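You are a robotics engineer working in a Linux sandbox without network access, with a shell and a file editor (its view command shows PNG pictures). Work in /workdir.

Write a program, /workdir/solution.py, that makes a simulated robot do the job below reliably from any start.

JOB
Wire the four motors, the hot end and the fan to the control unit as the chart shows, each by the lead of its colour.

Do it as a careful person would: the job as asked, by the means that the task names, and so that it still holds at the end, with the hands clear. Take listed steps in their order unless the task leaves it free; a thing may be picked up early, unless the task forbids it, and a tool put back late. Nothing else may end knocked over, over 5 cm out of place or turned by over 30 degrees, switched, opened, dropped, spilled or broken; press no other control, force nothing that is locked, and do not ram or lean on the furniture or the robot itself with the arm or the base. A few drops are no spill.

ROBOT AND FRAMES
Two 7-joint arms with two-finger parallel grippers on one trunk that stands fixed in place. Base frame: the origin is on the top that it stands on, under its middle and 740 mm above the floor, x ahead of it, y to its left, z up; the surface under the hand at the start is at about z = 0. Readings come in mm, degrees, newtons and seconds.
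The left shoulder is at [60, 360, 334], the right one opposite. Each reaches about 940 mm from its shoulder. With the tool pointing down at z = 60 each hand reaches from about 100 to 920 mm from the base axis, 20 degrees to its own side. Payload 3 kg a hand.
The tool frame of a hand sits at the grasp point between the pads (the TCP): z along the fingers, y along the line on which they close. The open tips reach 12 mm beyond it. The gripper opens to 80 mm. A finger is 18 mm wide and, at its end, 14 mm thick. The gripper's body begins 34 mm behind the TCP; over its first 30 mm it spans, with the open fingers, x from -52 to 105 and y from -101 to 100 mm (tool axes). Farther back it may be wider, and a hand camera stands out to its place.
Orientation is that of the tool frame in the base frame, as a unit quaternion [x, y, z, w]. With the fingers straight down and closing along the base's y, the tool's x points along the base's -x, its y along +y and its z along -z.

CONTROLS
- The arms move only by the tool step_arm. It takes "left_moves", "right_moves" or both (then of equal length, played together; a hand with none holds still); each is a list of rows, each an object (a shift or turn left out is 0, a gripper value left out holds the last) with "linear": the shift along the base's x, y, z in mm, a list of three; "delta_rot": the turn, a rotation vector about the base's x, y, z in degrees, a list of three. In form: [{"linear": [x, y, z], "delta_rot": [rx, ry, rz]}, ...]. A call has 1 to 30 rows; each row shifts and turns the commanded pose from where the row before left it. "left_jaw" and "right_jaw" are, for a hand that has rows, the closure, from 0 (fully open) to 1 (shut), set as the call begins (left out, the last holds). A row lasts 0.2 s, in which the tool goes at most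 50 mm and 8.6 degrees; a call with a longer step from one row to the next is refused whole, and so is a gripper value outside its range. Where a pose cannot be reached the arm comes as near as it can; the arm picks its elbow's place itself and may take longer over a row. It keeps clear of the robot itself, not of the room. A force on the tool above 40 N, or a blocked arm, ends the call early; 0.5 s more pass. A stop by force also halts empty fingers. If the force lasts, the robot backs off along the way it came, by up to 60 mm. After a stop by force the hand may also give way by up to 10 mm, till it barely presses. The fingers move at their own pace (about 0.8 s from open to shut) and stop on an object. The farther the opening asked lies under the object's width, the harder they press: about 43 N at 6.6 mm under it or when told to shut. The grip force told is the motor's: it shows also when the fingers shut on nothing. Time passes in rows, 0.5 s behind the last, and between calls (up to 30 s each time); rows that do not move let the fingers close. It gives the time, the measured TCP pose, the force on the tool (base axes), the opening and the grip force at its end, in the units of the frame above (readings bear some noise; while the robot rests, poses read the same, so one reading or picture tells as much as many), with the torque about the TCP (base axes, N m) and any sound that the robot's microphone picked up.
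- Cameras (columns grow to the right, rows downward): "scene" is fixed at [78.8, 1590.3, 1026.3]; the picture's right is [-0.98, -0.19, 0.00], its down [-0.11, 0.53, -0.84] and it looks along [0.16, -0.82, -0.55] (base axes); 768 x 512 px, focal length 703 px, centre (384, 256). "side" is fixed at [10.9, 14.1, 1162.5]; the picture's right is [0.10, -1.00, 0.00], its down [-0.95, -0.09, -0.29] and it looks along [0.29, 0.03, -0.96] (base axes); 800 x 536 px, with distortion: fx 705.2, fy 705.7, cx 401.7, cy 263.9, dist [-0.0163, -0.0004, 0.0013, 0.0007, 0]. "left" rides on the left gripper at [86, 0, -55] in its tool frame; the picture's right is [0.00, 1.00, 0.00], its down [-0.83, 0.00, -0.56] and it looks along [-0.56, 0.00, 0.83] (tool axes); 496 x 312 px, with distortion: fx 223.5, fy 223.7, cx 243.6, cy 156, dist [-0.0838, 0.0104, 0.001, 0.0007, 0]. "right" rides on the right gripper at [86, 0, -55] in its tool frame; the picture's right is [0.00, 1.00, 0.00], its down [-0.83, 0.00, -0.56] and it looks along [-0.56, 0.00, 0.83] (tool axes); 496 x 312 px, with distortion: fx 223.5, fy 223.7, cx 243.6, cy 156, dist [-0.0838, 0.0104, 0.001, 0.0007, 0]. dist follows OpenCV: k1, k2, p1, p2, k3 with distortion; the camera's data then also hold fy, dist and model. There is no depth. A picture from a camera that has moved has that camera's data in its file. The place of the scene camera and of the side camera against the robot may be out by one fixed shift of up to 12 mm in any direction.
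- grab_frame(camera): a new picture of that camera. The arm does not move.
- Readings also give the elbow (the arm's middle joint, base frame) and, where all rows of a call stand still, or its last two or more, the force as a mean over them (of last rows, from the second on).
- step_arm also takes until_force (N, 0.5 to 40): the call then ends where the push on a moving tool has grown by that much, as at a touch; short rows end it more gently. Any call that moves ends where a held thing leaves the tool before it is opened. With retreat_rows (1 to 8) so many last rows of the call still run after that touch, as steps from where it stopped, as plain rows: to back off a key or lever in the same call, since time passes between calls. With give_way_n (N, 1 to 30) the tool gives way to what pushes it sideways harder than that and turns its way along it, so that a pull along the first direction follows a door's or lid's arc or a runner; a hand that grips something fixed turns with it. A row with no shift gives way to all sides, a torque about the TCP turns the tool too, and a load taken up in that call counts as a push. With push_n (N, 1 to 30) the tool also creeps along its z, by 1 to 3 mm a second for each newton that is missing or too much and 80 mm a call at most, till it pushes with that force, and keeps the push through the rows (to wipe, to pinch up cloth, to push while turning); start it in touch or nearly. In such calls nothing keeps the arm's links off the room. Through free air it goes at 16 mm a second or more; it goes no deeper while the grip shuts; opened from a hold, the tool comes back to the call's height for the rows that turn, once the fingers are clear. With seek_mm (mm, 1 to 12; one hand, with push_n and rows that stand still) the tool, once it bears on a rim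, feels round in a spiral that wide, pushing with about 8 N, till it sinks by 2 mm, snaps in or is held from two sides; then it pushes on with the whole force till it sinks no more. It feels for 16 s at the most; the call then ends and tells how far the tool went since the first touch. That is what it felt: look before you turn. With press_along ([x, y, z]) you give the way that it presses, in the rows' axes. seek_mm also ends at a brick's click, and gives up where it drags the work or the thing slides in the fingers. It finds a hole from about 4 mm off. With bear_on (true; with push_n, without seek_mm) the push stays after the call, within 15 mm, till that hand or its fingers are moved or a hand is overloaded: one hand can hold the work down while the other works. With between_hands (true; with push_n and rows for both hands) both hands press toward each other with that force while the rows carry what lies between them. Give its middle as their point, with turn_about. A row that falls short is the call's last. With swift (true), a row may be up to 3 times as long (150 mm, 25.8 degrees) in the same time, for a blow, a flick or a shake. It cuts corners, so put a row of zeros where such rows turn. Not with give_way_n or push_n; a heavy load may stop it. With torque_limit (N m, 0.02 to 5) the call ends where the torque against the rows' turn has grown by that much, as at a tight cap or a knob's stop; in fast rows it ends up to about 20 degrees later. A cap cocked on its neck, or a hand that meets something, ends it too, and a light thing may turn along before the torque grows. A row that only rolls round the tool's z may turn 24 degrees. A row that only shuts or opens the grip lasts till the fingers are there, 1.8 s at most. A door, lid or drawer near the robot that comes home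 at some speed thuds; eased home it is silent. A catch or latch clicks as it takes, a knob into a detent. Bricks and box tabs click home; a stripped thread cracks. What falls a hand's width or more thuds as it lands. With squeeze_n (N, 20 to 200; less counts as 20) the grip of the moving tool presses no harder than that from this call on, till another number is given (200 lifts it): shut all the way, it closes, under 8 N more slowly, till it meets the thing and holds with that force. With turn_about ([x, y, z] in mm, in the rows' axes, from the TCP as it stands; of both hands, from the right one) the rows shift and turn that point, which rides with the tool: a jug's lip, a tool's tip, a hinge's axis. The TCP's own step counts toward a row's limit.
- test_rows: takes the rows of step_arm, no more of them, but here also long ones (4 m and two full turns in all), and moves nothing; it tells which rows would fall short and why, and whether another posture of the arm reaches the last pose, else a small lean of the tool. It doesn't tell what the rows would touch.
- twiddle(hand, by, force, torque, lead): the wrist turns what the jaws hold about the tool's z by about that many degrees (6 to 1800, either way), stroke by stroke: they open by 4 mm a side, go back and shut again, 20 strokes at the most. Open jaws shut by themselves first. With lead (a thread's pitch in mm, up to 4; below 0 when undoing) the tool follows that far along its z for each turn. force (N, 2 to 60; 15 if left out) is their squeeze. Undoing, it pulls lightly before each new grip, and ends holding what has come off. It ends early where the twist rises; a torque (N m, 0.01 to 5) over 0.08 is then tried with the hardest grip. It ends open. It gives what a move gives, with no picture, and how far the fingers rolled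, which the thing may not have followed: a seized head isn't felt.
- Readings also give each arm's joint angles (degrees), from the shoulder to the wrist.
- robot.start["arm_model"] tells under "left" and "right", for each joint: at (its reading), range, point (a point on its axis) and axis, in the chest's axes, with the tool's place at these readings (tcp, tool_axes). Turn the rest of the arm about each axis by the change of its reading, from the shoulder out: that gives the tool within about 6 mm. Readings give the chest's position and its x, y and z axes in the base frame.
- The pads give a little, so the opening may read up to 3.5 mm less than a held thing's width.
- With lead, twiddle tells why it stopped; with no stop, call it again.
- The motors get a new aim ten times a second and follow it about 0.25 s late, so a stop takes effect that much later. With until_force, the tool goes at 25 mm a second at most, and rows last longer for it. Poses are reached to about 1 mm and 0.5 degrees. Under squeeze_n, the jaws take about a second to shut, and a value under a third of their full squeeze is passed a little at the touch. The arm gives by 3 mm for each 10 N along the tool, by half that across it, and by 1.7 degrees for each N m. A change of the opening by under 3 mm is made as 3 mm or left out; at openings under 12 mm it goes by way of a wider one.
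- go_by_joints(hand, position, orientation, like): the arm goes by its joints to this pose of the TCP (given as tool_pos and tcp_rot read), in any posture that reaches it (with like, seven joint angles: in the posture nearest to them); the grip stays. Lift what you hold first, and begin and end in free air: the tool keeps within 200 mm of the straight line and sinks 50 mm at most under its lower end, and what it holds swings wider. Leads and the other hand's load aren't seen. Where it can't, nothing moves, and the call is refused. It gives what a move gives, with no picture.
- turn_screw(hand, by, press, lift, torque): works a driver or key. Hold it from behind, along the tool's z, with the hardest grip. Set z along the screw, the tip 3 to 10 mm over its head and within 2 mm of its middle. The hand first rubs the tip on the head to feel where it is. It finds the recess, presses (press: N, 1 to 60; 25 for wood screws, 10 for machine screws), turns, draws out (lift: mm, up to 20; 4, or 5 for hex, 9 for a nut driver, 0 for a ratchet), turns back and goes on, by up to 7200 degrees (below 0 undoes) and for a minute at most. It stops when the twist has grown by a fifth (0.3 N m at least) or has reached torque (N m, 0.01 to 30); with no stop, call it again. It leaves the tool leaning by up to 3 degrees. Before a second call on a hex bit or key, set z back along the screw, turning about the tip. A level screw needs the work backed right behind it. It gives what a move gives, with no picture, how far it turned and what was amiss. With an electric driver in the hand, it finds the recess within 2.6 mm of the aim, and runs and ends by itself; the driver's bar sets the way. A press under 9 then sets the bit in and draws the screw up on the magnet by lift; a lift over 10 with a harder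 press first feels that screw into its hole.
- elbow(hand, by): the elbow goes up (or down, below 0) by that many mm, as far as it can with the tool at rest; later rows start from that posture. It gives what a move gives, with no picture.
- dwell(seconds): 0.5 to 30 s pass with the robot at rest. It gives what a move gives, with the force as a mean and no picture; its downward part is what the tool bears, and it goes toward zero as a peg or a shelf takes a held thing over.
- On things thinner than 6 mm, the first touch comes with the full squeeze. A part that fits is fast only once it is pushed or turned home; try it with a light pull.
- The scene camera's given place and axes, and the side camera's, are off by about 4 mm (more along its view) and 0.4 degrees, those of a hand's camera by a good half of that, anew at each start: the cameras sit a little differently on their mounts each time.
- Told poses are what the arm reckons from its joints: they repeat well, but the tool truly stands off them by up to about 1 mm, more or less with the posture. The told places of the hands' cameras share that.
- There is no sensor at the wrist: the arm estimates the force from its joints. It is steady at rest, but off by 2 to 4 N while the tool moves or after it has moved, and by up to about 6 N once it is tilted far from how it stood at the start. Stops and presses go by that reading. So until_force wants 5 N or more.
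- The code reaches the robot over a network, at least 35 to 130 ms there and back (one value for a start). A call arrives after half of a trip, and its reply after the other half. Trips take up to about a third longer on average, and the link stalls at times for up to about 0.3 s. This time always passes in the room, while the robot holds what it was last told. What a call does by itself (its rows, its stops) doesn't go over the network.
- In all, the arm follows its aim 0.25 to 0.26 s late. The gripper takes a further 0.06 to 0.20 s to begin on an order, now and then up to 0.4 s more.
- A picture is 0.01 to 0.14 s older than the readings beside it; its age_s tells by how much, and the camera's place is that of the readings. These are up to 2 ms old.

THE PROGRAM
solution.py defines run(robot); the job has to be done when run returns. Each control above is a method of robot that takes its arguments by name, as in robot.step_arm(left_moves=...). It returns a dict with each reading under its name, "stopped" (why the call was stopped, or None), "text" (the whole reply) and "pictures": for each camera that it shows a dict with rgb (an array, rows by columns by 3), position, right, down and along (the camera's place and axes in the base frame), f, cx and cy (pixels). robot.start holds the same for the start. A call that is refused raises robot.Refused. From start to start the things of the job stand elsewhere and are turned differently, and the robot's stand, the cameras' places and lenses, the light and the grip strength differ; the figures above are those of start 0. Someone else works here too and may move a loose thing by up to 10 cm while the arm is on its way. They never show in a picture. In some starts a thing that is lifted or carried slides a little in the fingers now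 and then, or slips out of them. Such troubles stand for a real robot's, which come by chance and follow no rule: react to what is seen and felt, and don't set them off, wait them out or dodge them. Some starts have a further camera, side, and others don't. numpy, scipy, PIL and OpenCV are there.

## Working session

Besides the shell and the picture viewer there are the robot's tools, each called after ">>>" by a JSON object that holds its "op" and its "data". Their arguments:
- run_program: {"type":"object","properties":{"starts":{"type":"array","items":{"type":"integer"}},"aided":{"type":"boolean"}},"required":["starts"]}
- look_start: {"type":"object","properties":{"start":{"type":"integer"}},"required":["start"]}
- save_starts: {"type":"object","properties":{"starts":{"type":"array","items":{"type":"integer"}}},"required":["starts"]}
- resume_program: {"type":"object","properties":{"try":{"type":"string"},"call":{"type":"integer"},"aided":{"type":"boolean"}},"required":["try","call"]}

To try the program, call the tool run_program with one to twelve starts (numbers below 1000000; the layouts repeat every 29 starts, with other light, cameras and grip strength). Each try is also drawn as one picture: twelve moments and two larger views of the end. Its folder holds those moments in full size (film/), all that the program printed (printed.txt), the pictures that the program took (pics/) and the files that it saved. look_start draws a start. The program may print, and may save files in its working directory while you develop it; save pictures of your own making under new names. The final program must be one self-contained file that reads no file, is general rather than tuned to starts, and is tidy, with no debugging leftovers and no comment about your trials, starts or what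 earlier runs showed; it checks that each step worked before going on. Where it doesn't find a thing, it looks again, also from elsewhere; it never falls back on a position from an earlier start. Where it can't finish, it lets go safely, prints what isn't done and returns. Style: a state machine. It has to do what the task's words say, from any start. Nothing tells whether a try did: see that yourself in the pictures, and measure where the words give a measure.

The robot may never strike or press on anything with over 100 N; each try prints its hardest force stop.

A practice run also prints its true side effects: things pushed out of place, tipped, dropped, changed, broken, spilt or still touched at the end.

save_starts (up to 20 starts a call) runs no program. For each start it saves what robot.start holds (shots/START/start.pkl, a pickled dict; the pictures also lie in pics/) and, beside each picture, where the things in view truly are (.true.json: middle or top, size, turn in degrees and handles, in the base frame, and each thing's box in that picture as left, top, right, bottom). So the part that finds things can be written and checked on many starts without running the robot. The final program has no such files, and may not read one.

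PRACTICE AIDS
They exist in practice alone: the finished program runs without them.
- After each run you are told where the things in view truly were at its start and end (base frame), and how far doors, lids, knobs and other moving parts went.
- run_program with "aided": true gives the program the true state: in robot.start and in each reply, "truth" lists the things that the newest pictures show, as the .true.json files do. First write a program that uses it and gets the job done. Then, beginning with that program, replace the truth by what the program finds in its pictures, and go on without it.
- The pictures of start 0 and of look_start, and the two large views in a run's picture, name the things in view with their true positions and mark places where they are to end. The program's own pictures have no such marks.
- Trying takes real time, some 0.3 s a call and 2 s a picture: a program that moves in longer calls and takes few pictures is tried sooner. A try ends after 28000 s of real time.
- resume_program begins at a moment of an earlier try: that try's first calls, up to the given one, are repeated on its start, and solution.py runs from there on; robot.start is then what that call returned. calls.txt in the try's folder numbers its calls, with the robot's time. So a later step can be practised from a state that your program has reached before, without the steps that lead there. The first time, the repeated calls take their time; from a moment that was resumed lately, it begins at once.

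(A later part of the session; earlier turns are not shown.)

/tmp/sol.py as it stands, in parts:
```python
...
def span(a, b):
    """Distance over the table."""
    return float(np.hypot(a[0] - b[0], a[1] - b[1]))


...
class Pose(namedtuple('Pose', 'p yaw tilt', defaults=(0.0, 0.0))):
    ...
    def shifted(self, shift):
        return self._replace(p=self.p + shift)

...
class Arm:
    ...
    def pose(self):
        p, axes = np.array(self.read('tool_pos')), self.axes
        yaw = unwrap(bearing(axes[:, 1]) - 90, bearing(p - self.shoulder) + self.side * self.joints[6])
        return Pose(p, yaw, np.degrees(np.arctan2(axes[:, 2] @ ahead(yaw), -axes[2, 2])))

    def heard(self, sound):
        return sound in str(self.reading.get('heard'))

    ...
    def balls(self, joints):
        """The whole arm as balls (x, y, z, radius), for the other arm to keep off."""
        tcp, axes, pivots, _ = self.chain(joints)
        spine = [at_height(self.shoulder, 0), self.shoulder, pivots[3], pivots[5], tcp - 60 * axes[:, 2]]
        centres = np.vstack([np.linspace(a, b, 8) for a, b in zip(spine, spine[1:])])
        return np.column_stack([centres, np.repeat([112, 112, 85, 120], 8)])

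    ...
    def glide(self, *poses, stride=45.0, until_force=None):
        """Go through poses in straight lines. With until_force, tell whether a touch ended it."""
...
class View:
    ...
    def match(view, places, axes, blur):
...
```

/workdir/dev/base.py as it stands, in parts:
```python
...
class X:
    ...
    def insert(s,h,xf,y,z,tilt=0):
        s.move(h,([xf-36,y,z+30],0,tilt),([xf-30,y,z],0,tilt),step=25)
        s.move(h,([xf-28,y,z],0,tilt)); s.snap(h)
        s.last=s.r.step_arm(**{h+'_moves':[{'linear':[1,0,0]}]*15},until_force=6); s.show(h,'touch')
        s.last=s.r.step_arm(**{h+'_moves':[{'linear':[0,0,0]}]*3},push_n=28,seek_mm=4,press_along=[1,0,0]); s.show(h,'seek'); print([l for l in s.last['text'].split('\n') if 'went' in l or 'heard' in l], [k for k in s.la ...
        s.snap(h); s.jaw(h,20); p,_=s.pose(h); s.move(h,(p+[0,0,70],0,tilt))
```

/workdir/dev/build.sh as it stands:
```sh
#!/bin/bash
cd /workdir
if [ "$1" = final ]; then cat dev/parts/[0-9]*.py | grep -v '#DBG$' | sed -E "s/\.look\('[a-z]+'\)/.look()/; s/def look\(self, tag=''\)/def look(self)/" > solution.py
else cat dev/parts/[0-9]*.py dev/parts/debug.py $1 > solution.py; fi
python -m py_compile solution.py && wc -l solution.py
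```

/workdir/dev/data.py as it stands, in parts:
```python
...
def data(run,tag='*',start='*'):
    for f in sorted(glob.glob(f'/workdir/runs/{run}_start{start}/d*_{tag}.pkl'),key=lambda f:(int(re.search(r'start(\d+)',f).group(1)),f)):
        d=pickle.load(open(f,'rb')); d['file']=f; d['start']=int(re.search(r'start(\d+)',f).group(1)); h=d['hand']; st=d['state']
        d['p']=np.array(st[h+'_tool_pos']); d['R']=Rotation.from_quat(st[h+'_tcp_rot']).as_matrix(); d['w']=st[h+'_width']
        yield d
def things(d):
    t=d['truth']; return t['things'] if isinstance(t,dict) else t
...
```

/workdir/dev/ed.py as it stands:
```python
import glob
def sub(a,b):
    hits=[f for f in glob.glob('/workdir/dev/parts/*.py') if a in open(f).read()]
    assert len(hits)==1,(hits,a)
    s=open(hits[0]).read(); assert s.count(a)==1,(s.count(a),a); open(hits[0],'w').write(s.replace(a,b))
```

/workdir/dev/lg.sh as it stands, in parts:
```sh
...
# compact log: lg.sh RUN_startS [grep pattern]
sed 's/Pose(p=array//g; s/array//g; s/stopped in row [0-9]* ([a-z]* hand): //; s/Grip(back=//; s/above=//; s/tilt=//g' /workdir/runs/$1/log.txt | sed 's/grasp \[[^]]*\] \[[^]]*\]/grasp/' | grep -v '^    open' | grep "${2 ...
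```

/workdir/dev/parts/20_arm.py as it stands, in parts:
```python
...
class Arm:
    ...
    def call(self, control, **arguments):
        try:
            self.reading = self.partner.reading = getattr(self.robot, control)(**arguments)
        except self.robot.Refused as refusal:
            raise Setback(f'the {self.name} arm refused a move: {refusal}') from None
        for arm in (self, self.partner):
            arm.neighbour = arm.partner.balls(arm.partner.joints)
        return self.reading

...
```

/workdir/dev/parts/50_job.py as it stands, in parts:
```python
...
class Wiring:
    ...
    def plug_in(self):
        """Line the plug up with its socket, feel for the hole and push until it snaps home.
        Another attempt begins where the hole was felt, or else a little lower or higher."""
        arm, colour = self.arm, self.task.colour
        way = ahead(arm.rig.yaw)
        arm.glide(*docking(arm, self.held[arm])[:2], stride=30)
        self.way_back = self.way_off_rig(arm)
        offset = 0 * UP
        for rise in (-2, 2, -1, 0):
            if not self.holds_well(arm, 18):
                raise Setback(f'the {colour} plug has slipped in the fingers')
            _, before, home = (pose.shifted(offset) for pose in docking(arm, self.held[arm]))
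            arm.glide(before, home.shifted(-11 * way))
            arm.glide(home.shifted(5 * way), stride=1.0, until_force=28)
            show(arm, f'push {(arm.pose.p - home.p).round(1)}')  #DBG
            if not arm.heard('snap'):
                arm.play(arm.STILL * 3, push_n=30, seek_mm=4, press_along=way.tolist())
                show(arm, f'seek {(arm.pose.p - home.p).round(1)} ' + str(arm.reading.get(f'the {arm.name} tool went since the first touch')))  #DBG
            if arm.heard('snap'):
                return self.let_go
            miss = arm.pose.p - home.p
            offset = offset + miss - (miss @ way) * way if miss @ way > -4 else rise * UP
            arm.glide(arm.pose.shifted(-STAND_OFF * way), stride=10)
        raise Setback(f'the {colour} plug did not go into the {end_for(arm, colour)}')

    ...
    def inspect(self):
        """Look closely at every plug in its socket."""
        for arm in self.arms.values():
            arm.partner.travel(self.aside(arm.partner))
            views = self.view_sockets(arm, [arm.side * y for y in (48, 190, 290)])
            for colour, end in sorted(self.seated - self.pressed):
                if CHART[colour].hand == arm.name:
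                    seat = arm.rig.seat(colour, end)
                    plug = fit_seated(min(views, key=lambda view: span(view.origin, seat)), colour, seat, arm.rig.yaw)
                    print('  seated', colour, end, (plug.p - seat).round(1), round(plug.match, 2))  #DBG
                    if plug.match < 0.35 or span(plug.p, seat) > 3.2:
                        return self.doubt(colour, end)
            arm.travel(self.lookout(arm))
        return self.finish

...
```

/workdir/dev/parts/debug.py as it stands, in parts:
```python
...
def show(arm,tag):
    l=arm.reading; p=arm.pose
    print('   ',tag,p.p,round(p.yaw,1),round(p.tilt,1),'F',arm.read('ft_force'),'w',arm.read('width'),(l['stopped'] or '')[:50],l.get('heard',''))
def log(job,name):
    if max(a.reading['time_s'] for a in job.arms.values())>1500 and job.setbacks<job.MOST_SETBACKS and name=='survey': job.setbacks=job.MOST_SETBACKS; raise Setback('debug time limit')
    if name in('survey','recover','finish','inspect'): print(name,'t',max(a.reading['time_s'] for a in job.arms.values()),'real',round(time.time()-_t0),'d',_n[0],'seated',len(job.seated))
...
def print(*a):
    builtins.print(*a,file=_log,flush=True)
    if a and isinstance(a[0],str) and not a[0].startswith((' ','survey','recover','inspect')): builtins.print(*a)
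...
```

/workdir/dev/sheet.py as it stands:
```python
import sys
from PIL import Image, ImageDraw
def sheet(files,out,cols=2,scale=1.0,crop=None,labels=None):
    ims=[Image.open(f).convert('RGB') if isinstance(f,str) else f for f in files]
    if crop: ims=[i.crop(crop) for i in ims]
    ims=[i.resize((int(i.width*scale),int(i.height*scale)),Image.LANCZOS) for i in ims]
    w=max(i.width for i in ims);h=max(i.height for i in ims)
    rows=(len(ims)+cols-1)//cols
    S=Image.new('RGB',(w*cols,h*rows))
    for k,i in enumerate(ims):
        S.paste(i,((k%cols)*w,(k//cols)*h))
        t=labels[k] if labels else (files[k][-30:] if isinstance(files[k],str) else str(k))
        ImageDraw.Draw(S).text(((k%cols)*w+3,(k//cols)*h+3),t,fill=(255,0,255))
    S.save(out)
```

```bash
cd /workdir; for r in runs/078_start*; do echo $r; grep -h ' push \| seek \|seated [a-z]* [du]\| press ' $r/log.txt | sed 's/stopped in row [0-9]* ([a-z]* hand): //' | awk '{printf "%s\n", substr($0,1,150)}' | grep -v '^  seated' | head -20; done | head -90
```

```text
runs/078_start725
    push [-0.4 -0.3 -0.2] [452.7 190.1  46.5] -0.1 -0.7 F [-18.1, -0.1, 5.3] w 15.0  snap
    push [-1.2  0.9 -0.7] [448.8 119.8  46.4] 0.1 1.1 F [-12.8, 1.4, -0.5] w 15.1  snap
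    push [-7.6 -0.1 -0.8] [444.1 270.4  47.5] 0.0 -0.5 F [-0.8, -0.6, -0.7] w 14.8 the force on the to 
    seek [-0.  -0.4  1.1] [7.8, 0.0, 1.9] [451.7 270.1  49.4] -0.6 -4.0 F [-1.9, -0.2, 0.1] w 14.7 it sank and bears ag snap
    push [-1.3  0.8 -0.3] [450.2  55.6  47.1] 0.5 -0.3 F [-12.6, 1.4, 1.0] w 15.0  
    seek [ 0.5  0.9 -0.8] [0.7, 0.2, -0.4] [452.   55.7  46.6] 0.1 0.3 F [-0.5, 1.5, 2.0] w 15.0 it sank and bears a snap
    push [-1.4 -0.3 -0.7] [451.  350.1  46.9] 0.1 -0.5 F [-12.9, -1.0, 1.9] w 15.0  snap
    push [-2.1  0.7  0.4] [448.1  87.7  46.2] 0.6 -0.1 F [-12.6, 1.4, 2.0] w 15.1  
    seek [-0.7  0.8  0.4] [1.4, 0.2, -0.1] [449.5  87.8  46.2] 0.5 -0.0 F [-0.2, 1.5, -0.5] w 15.1 it sank and bears a snap
    push [-0.9  0.5  0. ] [ 444.7 -110.7   45.6] 0.2 11.9 F [-15.3, 1.5, 3.5] w 15.0  snap
    push [-0.5 -0.6 -0.6] [449.7 -40.3  45.3] -0.2 1.1 F [-14.5, 3.2, 4.3] w 15.0  snap
    push [-1.1  0.2 -0.5] [ 443.3 -270.6   43.9] 0.2 11.7 F [-15.4, 1.6, 4.3] w 15.0  snap
    push [-1.2 -0.4 -0.5] [449.5  -8.1  46.9] -0.1 5.2 F [-15.1, -1.2, 0.6] w 15.0  snap
    push [-1.   0.5 -0.9] [ 451.5 -190.5   46.7] 0.1 0.3 F [-17.9, 2.5, 4.3] w 15.0  snap
    push [-0.6 -0.3 -0.3] [451.4  23.9  49. ] -0.2 2.9 F [-13.3, 0.6, 3.1] w 15.0  snap
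runs/078_start730
    push [-0.9 -0.6 -0.4] [450.1 249.4  45.9] -0.1 -0.7 F [-15.0, -0.5, 4.2] w 15.1  snap
    push [-7.8  0.4 -1.1] [443.6 -11.1  45.3] 0.1 -0.7 F [-2.7, -0.6, -0.3] w 15.1 the force on the t 
    seek [ 0.2 -0.6 -2.9] [8.2, -0.7, -2.0] [451.6 -12.1  43.5] 0.2 -3.0 F [-1.8, -1.0, 0.4] w 15.1 it sank and bears a snap
    push [-0.5 -0.2 -0.1] [451.3 170.   48.1] -0.0 -0.2 F [-15.6, -3.4, 5.4] w 15.1  snap
    push [ 0.4  0.4 -1.4] [451.3 -43.7  44.6] 0.0 -0.2 F [-14.2, -1.1, 1.0] w 15.1  snap
    push [-2.7 -0.4 -1. ] [449.8  89.7  43.9] -0.1 -0.2 F [2.7, -3.3, -4.9] w 15.1 the force on the to 
    seek [-1.9 -0.4 -0.7] [0.5, -0.1, 0.1] [450.6  89.7  44.2] 0.1 -0.6 F [-1.6, -0.9, 0.1] w 15.1 it sank and bears ag 
    push [-3.7  0.4 -0.8] [449.   89.7  43.7] -0.1 -0.2 F [2.6, -2.3, -1.4] w 15.1 the force on the to 
    seek [-1.2  0.8 -0.3] [2.5, 0.5, 0.5] [451.5  90.1  44.2] -0.8 -1.5 F [2.5, -1.7, 0.3] w 15.1 it sank and bears ag snap
    push [-1.  -0.3 -0.8] [449.5  20.   45.3] 0.3 -0.5 F [-13.4, -3.2, 0.1] w 15.1  snap
    push [-2.1 -0.2 -0.7] [ 444.1 -210.4   45. ] 0.5 11.4 F [-18.8, 1.8, 0.1] w 15.1  snap
    push [-0.9  0.1 -1.1] [ 448.4 -140.3   45.1] -0.2 -0.5 F [-16.1, 2.1, 3.5] w 15.1  snap
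    push [-2.4 -0.1 -0.6] [ 444.  -370.2   45.5] -0.1 11.0 F [-23.9, -1.6, 1.0] w 15.1  snap
    push [-3.2 -0.4 -0.2] [ 445.6 -108.5   47.5] 0.0 9.3 F [-19.0, 3.7, 3.5] w 15.1  
    seek [-1.8 -0.3 -0.5] [1.4, -0.2, -0.2] [ 447.  -108.4   47.2] 0.4 9.6 F [-0.9, -0.2, -1.5] w 15.1 it sank and bears ag 
    push [ 0.   0.3 -0.8] [ 448.6 -108.2   46.9] -0.0 11.0 F [-17.1, 4.0, -2.1] w 15.1  snap
    push [-1.2  0.1 -0.4] [ 452.  -289.9   46.3] 0.1 -0.6 F [-17.0, 0.2, 1.1] w 15.1  snap
    push [-1.1 -0.2 -1.7] [449.1 -76.4  46.5] -0.1 1.9 F [-18.0, 2.7, 1.7] w 15.1  snap
    press red device True [ 1.   0.  -0.4] [432.6  90.2  44.6] -0.3 -0.5 F [-0.6, -0.7, 0.4] w 12.1 the force on the to 
runs/078_start732
    push [-0.3  0.3 -0.6] [451.3 349.9  46.2] 0.2 -0.2 F [-12.7, 1.8, 1.7] w 15.4  snap
    push [ 0.1  0.5 -1.2] [450.   88.8  43.8] 0.2 -0.5 F [-14.8, -1.7, 0.7] w 15.4  snap
    push [ 0.2  0.5 -0.9] [450.  269.9  45.8] 0.0 1.5 F [-17.8, 2.3, 2.9] w 15.4  snap
    push [-6.9  0.3 -0.3] [445.2  56.7  46.7] 0.5 -0.5 F [0.2, 1.6, -1.1] w 15.4 the force on the t 
    seek [-4.3  0.4  1.2] [2.2, 0.1, 1.5] [447.8  56.8  48.2] 0.1 -2.9 F [-0.4, 2.7, -0.2] w 15.4 it sank and bears a 
    push [-6.8  0.4  0.7] [444.9  56.8  46. ] 0.5 2.5 F [-1.3, 0.6, -0.2] w 15.4 the force on the t 
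    seek [-0.1  0.4  1.4] [6.8, -0.2, 0.6] [451.6  56.8  46.7] 0.1 -0.3 F [-1.8, 0.3, -1.1] w 15.4 it sank and bears a snap
    push [-1.8  0.4 -0.7] [ 444.8 -109.6   44.4] 0.3 11.3 F [-19.4, 0.3, 3.5] w 15.4  snap
    push [-1.  -0.2 -1.1] [449.9 -40.6  47.3] -0.2 1.8 F [-17.4, 2.9, -0.8] w 15.4  snap
    push [-0.9  0.8 -0.5] [ 445.1 -269.7   46. ] 0.3 11.4 F [-15.2, 3.6, -3.3] w 15.4  snap
    push [-0.7  0.   0. ] [448.4  -8.4  46.1] -0.1 4.7 F [-16.7, 2.4, 1.2] w 15.4  snap
    push [-1.6  0.5 -0.5] [ 452.5 -189.3   45.7] 0.1 -0.9 F [-20.6, 3.3, 8.4] w 15.0  snap
    push [-0.7  0.8 -0.9] [449.9  23.8  46.8] -0.2 1.1 F [-16.7, 3.4, 1.4] w 15.4  snap
    push [-0.4  0.4 -1.7] [449.8 189.7  43.9] -0.2 1.7 F [-18.2, 1.9, 3.0] w 15.4  
    seek [ 3.6  0.4 -2.5] [4.2, 0.0, -0.7] [453.8 189.7  43.1] -0.2 2.7 F [-1.0, 0.8, -0.1] w 15.4 it sank and bears ag snap
    push [-8.5  0.4  0.1] [441.6 120.7  49.6] 0.4 9.6 F [0.6, -0.2, 0.6] w 15.0 the force on the t 
    seek [ 0.2  0.3 -1.2] [8.7, 0.4, -1.2] [450.3 120.6  48.3] 0.5 7.7 F [-0.3, 1.0, -0.6] w 15.0 it sank and bears a snap
runs/078_start735
    push [-0.4  0.1 -1.3] [449.7 270.2  44. ] 0.0 1.4 F [-12.9, 0.6, -0.3] w 15.2  
    seek [ 1.1 -0.3 -1.6] [0.9, -0.2, -0.5] [451.2 269.8  43.7] 0.2 1.8 F [-0.6, 0.8, 0.7] w 15.2 it sank and bears ag snap
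    push [-1.4  0.3 -2.7] [448.9  56.2  42.9] 0.5 -0.6 F [-15.5, 0.3, 1.6] w 15.2  
    seek [ 2.4  0.3 -3.6] [3.7, 0.2, -0.8] [452.7  56.2  42. ] 0.5 0.3 F [-0.7, 0.4, 1.3] w 15.2 it sank and bears a snap
    push [-5.5 -0.1 -1.3] [446.8 190.2  43.8] -0.3 -0.2 F [-0.8, 1.8, -1.6] w 15.2 the force on the to 
    seek [-1.2  0.3 -0.1] [4.6, 0.2, 1.3] [451.1 190.6  45. ] -0.7 -2.7 F [1.4, 0.2, -1.2] w 15.2 it sank and bears ag snap
    push [-0.6  0.8 -0.5] [450.1 120.6  46. ] 0.2 -0.3 F [-13.7, -1.6, 1.9] w 15.2  snap
    push [-1.1 -0.  -1.5] [450.1 350.6  46. ] 0.0 -0.6 F [-17.7, -3.2, 5.2] w 15.2  snap
    push [-4.6  1.   1.1] [442.1  88.7  49.7] 0.1 12.5 F [-20.4, -5.1, 4.6] w 15.2  
    seek [-3.8  0.8 -0.8] [0.4, 0.0, -1.8] [442.9  88.5  47.8] 0.6 13.3 F [-5.8, 1.8, -2.5] w 15.2  
    push [-3.3 -0.   0.3] [443.1  88.7  48.2] 0.2 13.6 F [-19.7, -4.2, 2.5] w 15.2  
    seek [ 0.  -0.8 -0.7] [3.5, -0.4, -1.0] [446.4  87.9  47.2] 1.0 15.4 F [-2.5, -0.5, 0.7] w 15.2 it sank and bears a snap
    push [ 0.2  0.5 -1.3] [ 446.2 -109.8   43. ] 0.3 11.8 F [-16.3, 1.7, 1.7] w 15.2  snap
    push [-2.8 -0.3 -0.4] [448.5 -40.1  47.9] -0.1 3.4 F [-25.0, 5.4, 6.3] w 15.2  snap
    push [-1.2 -0.2 -0.8] [ 445.4 -270.3   45.6] 0.5 11.0 F [-16.4, 1.6, -0.6] w 15.2  snap
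    push [-1.1 -0.2 -0.5] [452.9  -8.1  47.7] -0.1 -0.5 F [-18.5, 1.6, 1.0] w 15.2  snap
    push [-6.7  0.4 -0.1] [ 443.9 -189.7   47.7] 0.2 4.0 F [-1.3, 0.8, 0.4] w 15.2 the force on the t 
    seek [ 0.1  1.  -0.2] [6.6, 0.7, 0.0] [ 450.7 -189.1   47.6] -1.3 1.3 F [-0.4, 0.7, -0.7] w 15.2 it sank and bears a snap
    push [-1.5  0.2 -0.4] [451.7  24.4  45.4] -0.2 -0.5 F [-18.6, 0.0, 2.0] w 15.2  snap
    press red device True [0.2 0.2 0.6] [433.3 190.4  45.6] -0.0 -0.5 F [-1.3, 0.2, 1.9] w 12.2 the force on the to 
runs/078_start747
    push [-0.3 -0.3 -0.2] [452.9 269.8  48.1] -0.2 -0.9 F [-17.3, -4.1, 2.7] w 15.0  snap
    push [-0.2  0.3 -0.6] [449.4  56.   45.8] 0.1 2.5 F [-15.8, -2.8, 0.8] w 15.4  snap
    push [ 0.2 -0.5 -1.5] [450.8 349.9  45.3] -0.1 2.6 F [-15.0, -1.9, 1.2] w 15.4  snap
    push [-6.7  0.2 -1.1] [446.2  88.1  48.7] 0.0 -0.7 F [0.6, 0.9, -2.8] w 15.0 the force on the t 
    seek [ 0.5  0.  -0.5] [6.9, -0.1, 0.6] [453.4  87.9  49.3] 0.0 -2.6 F [-2.6, -1.3, -1.6] w 15.0 it sank and bears a snap
    push [-0.8 -0.1 -0.2] [451.2 190.1  47.1] -0.1 -0.6 F [-16.3, -4.2, 1.1] w 15.4  snap
    push [-6.6  0.2 -1.1] [443.  120.2  45.9] 0.2 5.5 F [-1.1, 0.1, -2.9] w 15.4 the force on the t 
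    seek [-0.1 -0.2 -0.8] [6.4, -0.2, 0.1] [449.5 119.8  46.2] 0.1 4.7 F [-3.0, -0.1, -1.1] w 15.4 it sank and bears a snap
    push [-5.8 -0.3  1.1] [ 440.1 -110.7   47.2] -0.0 11.7 F [-0.8, -0.5, 0.8] w 15.4 the force on the t 
    seek [ 2.7  0.4 -1.1] [8.4, 0.8, -1.5] [ 448.6 -110.    45. ] 0.1 10.2 F [-1.0, -0.6, 0.3] w 15.4 it sank and bears a snap
    push [-7.9  0.1  0.1] [442.5 -40.4  47.7] -0.2 2.6 F [-2.1, -0.5, -1.2] w 15.4 the force on the to 
    seek [ 0.4  0.1 -1.1] [8.3, 0.2, -0.8] [450.8 -40.4  46.5] -0.2 1.3 F [-1.5, -1.5, -1.0] w 15.4 it sank and bears ag snap
    push [-0.4  0.2 -1.3] [ 445.5 -270.1   46.6] -0.0 11.6 F [-14.1, -0.6, 0.0] w 15.4  snap
    push [-0.8 -0.4 -0.4] [449.   -8.6  47. ] -0.2 3.0 F [-16.3, 1.4, 1.0] w 15.4  snap
```

```bash
cd /workdir; ls runs/078_start748 | head -20; grep -h '^  seated' runs/07[28]_start*/log.txt | awk '{print $4,$5,$6,$7}' | tr -d '[]' | awk '{print $1}' | sort -n | uniq -c | head -40; cat dev/data.py
```

```text
calls.txt
d000_first.pkl
d001_first.pkl
d002_first.pkl
d003_first.pkl
d004_rig.pkl
d005_rig.pkl
d006_rig.pkl
d007_rig.pkl
d008_survey.pkl
d009_survey.pkl
d010_high.pkl
d011_low.pkl
d012_sight.pkl
d013_sight.pkl
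d014_near.pkl
d015_held.pkl
d016_held.pkl
d017_held.pkl
d018_held.pkl
      1 -3.5
      3 -3.
      4 -2.5
     22 -2.
     45 -1.5
     53 -1.
     35 -0.5
      7 -0.
     13 0.
      2 0.5
      1 1.
import pickle,glob,sys,re,numpy as np,importlib.util
from scipy.spatial.transform import Rotation
sys.path.insert(0,'/workdir/dev')
from sheet import *
np.set_printoptions(precision=2,suppress=True,linewidth=200)
def lib():
    src=''.join(open(f).read() for f in sorted(glob.glob('/workdir/dev/parts/[0-9]*.py')))
    open('/tmp/sol.py','w').write(src)
    spec=importlib.util.spec_from_file_location('sol','/tmp/sol.py'); m=importlib.util.module_from_spec(spec); sys.modules['sol']=m; spec.loader.exec_module(m); return m
def data(run,tag='*',start='*'):
    for f in sorted(glob.glob(f'/workdir/runs/{run}_start{start}/d*_{tag}.pkl'),key=lambda f:(int(re.search(r'start(\d+)',f).group(1)),f)):
        d=pickle.load(open(f,'rb')); d['file']=f; d['start']=int(re.search(r'start(\d+)',f).group(1)); h=d['hand']; st=d['state']
        d['p']=np.array(st[h+'_tool_pos']); d['R']=Rotation.from_quat(st[h+'_tcp_rot']).as_matrix(); d['w']=st[h+'_width']
        yield d
def things(d):
    t=d['truth']; return t['things'] if isinstance(t,dict) else t
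_M={}
def mounts(S,run='011'):
    import collections,os
    R=collections.defaultdict(list)
    for d in data(run):
        if d['tag'] in('first','survey'): R[d['start'],d['hand']].append((S.View(d['pic']),d['p'],d['R']))
    for k,v in R.items(): _M[k]=S.fit_mount(v)
    return _M
def view(S,d): return S.View(d['pic'],d['R']@(d['mount'] if 'mount' in d else _M[d['start'],d['hand']]))
def cam(d):
    c=dict(d['pic']); c['position']=np.array(c['position'])+d['R']@_M[d['start'],d['hand']]; return c
```

```bash
cd /workdir; cat > /tmp/q.py <<'E'
import glob,re,numpy as np
for f in sorted(glob.glob('runs/07[28]_start*/log.txt')):
    for l in open(f):
        m=re.match(r'  seated (\w+) (\w+) \[(.*)\] ([\d.]+)',l)
        if m:
            v=np.array(m.group(3).split(),float)
            if np.hypot(*v[:2])>2.2: print(f[5:18],m.group(1),m.group(2),v,m.group(4))
E
python /tmp/q.py; grep -h -o 'w [0-9.]* .*' runs/0[67]*_start*/log.txt | awk '{print $NF}' | sort | uniq -c | sort -rn | head -20; ls runs/078_start748 | grep -v pkl; cat runs/078_start748/printed.txt | tail -30 | cut -c1-250
```

```text
072_start23/l orange unit [-2.  -1.  -0.5] 0.64
072_start604/ blue unit [-2.   1.5 -0.5] 0.65
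072_start604/ orange device [-3.   0.5 -0.5] 0.59
072_start634/ yellow device [-2.   1.  -0.5] 0.6
072_start634/ yellow unit [-2.   1.  -0.5] 0.56
078_start725/ orange device [-2.5  1.  -0.5] 0.64
078_start730/ red device [-3.5  1.  -0.5] 0.57
078_start730/ yellow device [-2.5  1.  -0.5] 0.55
078_start732/ purple device [-3.  -0.5 -0.5] 0.46
078_start732/ yellow device [-2.5  1.  -1.5] 0.56
078_start735/ blue device [-2.  -1.5 -0.5] 0.56
078_start735/ blue unit [-2.   1.  -1.5] 0.64
078_start735/ red device [-3.   1.5 -0.5] 0.6
078_start735/ blue device [-2.  -1.5 -0.5] 0.55
078_start735/ blue unit [-2.   1.  -0.5] 0.66
078_start735/ purple device [-2.  -1.  -0.5] 0.47
078_start747/ green device [-2.  -1.  -0.5] 0.57
078_start748/ red device [-2.   1.  -0.5] 0.59
078_start748/ yellow device [-2.5  1.5 -0.5] 0.56
    423 snap
    312 15.1
    270 15.2
     82 15.0
     80 0.0
     67 15.4
     55 t
     52 10.4
     46 to
     46 20.2
     41 15.3
     38 20.0
     36 10.1
     35 10.2
     27 pop
     26 20.4
     25 20.1
     25 19.8
     22 14.8
     20 2.5
calls.txt
film
film.png
log.txt
pics
printed.txt
solution.py
Setback: the hand does not fit at the purple lead
finish t 702.6 real 1169 d 102 seated 12
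All six leads are wired.
```

```bash
cd /workdir; grep -h 'pop' runs/0*_start*/log.txt | awk '{print $1}' | sort | uniq -c; head -5 runs/078_start748/calls.txt | cut -c1-250; grep -l pop runs/*/calls.txt | head; grep -h pop runs/0*_start*/log.txt | grep -v unplugged | head -5 | cut -c1-200
```

```text
      1 pulled
     38 unplugged
1 1.3 s step_arm
2 2.1 s step_arm
3 2.8 s step_arm
4 3.6 s step_arm
5 5.2 s go_by_joints
    pulled [ 430.6 -289.4   48.5] 0.1 -0.0 F [0.2, -1.6, 0.5] w 14.9  pop
```

```bash
cd /workdir; cat > /tmp/q.py <<'E'
import sys; sys.path.insert(0,'dev')
from data import *
for st,name in ((730,'red'),(735,'red'),(748,'yellow')):
  last=None
  for d in data('078','*',st):
    if d['truth'] is None: continue
    o=[]
    for t in things(d):
        n=t.get('name','')
        if name in n and 'plug' in n:
            p=t.get('middle') or t.get('top')
            if p[0]>440 and abs(p[2]-36)<4: o.append((n,p,t.get('turn')))
    if o and o!=last: print(st,d['file'][-16:],o); last=o
E
python /tmp/q.py | cut -c1-220 | awk 'NR<70'
```

```text
Traceback (most recent call last):
  File "/tmp/q.py", line 12, in <module>
    if p[0]>440 and abs(p[2]-36)<4: o.append((n,p,t.get('turn')))
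       ~^^^
TypeError: 'NoneType' object is not subscriptable
```

```bash
cd /workdir; cat > /tmp/q.py <<'E'
import sys; sys.path.insert(0,'dev')
from data import *
d=list(data('078','rig',730))[-1]
for t in things(d)[:40]:
    if 'red' in str(t): print(t)
E
python /tmp/q.py | cut -c1-260
```

```text
{'name': 'red lead', 'centre': [358.0, 51.0, 18.0], 'corners': [[436.0, 90.0, 34.0], [303.0, 58.0, 3.0], [307.0, 10.0, 7.0], [435.0, 20.0, 37.0]], 'top_z': 37.0}
{'name': 'red plug', 'centre': [454.0, 90.0, 35.0], 'size': [16.0, 11.0, 40.0], 'yaw': -90.0, 'tilt': 93, 'foot_top_z': [29.0, 42.0]}
{'name': 'red plug', 'centre': [453.0, 20.0, 37.0], 'size': [16.0, 11.0, 40.0], 'yaw': -89.0, 'tilt': 88, 'foot_top_z': [30.0, 43.0]}
```

```bash
cd /workdir; cat > /tmp/q.py <<'E'
import sys; sys.path.insert(0,'dev')
from data import *
for st,name in ((730,'red'),(735,'red'),(748,'yellow')):
  last=None
  for d in data('078','*',st):
    if d['truth'] is None: continue
    o=[]
    for t in things(d):
        n=t.get('name','')
        if name in n and 'plug' in n:
            p=t['centre']
            if p[0]>445 and abs(p[2]-36)<4: o.append((p,t.get('yaw'),t.get('tilt')))
    if o and o!=last: print(st,d['file'][-14:],o); last=o
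E
python /tmp/q.py | cut -c1-220 | awk 'NR<70'
```

```text
730 /d041_held.pkl [([453.0, 90.0, 35.0], -91.0, 94)]
730 042_survey.pkl [([453.0, 90.0, 35.0], -91.0, 94), ([453.0, 20.0, 37.0], -90.0, 87)]
730 086_survey.pkl [([454.0, 90.0, 35.0], -90.0, 93), ([453.0, 20.0, 37.0], -89.0, 88)]
735 /d038_held.pkl [([453.0, 190.0, 35.0], -91.0, 94)]
735 039_survey.pkl [([453.0, 120.0, 37.0], -90.0, 86), ([453.0, 191.0, 35.0], -92.0, 94)]
735 /d050_held.pkl [([453.0, 120.0, 37.0], -90.0, 87), ([453.0, 191.0, 35.0], -93.0, 93)]
735 051_survey.pkl [([453.0, 121.0, 37.0], -92.0, 87), ([453.0, 191.0, 35.0], -94.0, 93)]
735 058_survey.pkl [([453.0, 121.0, 37.0], -92.0, 88), ([453.0, 191.0, 35.0], -94.0, 93)]
735 d076_sight.pkl [([453.0, 120.0, 37.0], -91.0, 88), ([453.0, 191.0, 35.0], -94.0, 93)]
735 094_survey.pkl [([453.0, 120.0, 37.0], -91.0, 88), ([453.0, 191.0, 35.0], -94.0, 92)]
735 099_survey.pkl [([453.0, 120.0, 36.0], -89.0, 88), ([453.0, 191.0, 36.0], -94.0, 90)]
748 /d093_held.pkl [([452.0, -289.0, 36.0], 87.0, 89)]
748 094_survey.pkl [([453.0, -76.0, 37.0], 90.0, 88), ([452.0, -289.0, 36.0], 86.0, 89)]
```

```bash
cd /workdir; cat > /tmp/e.py <<'E'
import sys; sys.path.insert(0,'/workdir/dev')
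from ed import sub
sub("""            arm.glide(home.shifted(5 * way), stride=1.0, until_force=28)
            show(arm, f'push {(arm.pose.p - home.p).round(1)}')  #DBG
            if not arm.heard('snap'):
""","""            arm.glide(home.shifted(5 * way), stride=1.0, until_force=28)
            show(arm, f'push {(arm.pose.p - home.p).round(1)}')  #DBG
            snapped = arm.heard('snap')
            if arm.reading['stopped'] or not snapped:
""")
sub("""            if arm.heard('snap'):
                return self.let_go
""","""            if snapped or arm.heard('snap'):
                return self.let_go
""")
sub("span(plug.p, seat) > 3.2:","span(plug.p, seat) > 2.6:")
sub("""        for arm in (self, self.partner):
            arm.neighbour = arm.partner.balls(arm.partner.joints)
""","""        if self.reading.get('heard') and 'snap' not in str(self.reading['heard']): print('    SOUND', self.reading['heard'], self.reading['time_s'], control)  #DBG
        for arm in (self, self.partner):
            arm.neighbour = arm.partner.balls(arm.partner.joints)
""")
E
python /tmp/e.py; dev/build.sh
```

```text
1741 solution.py
```

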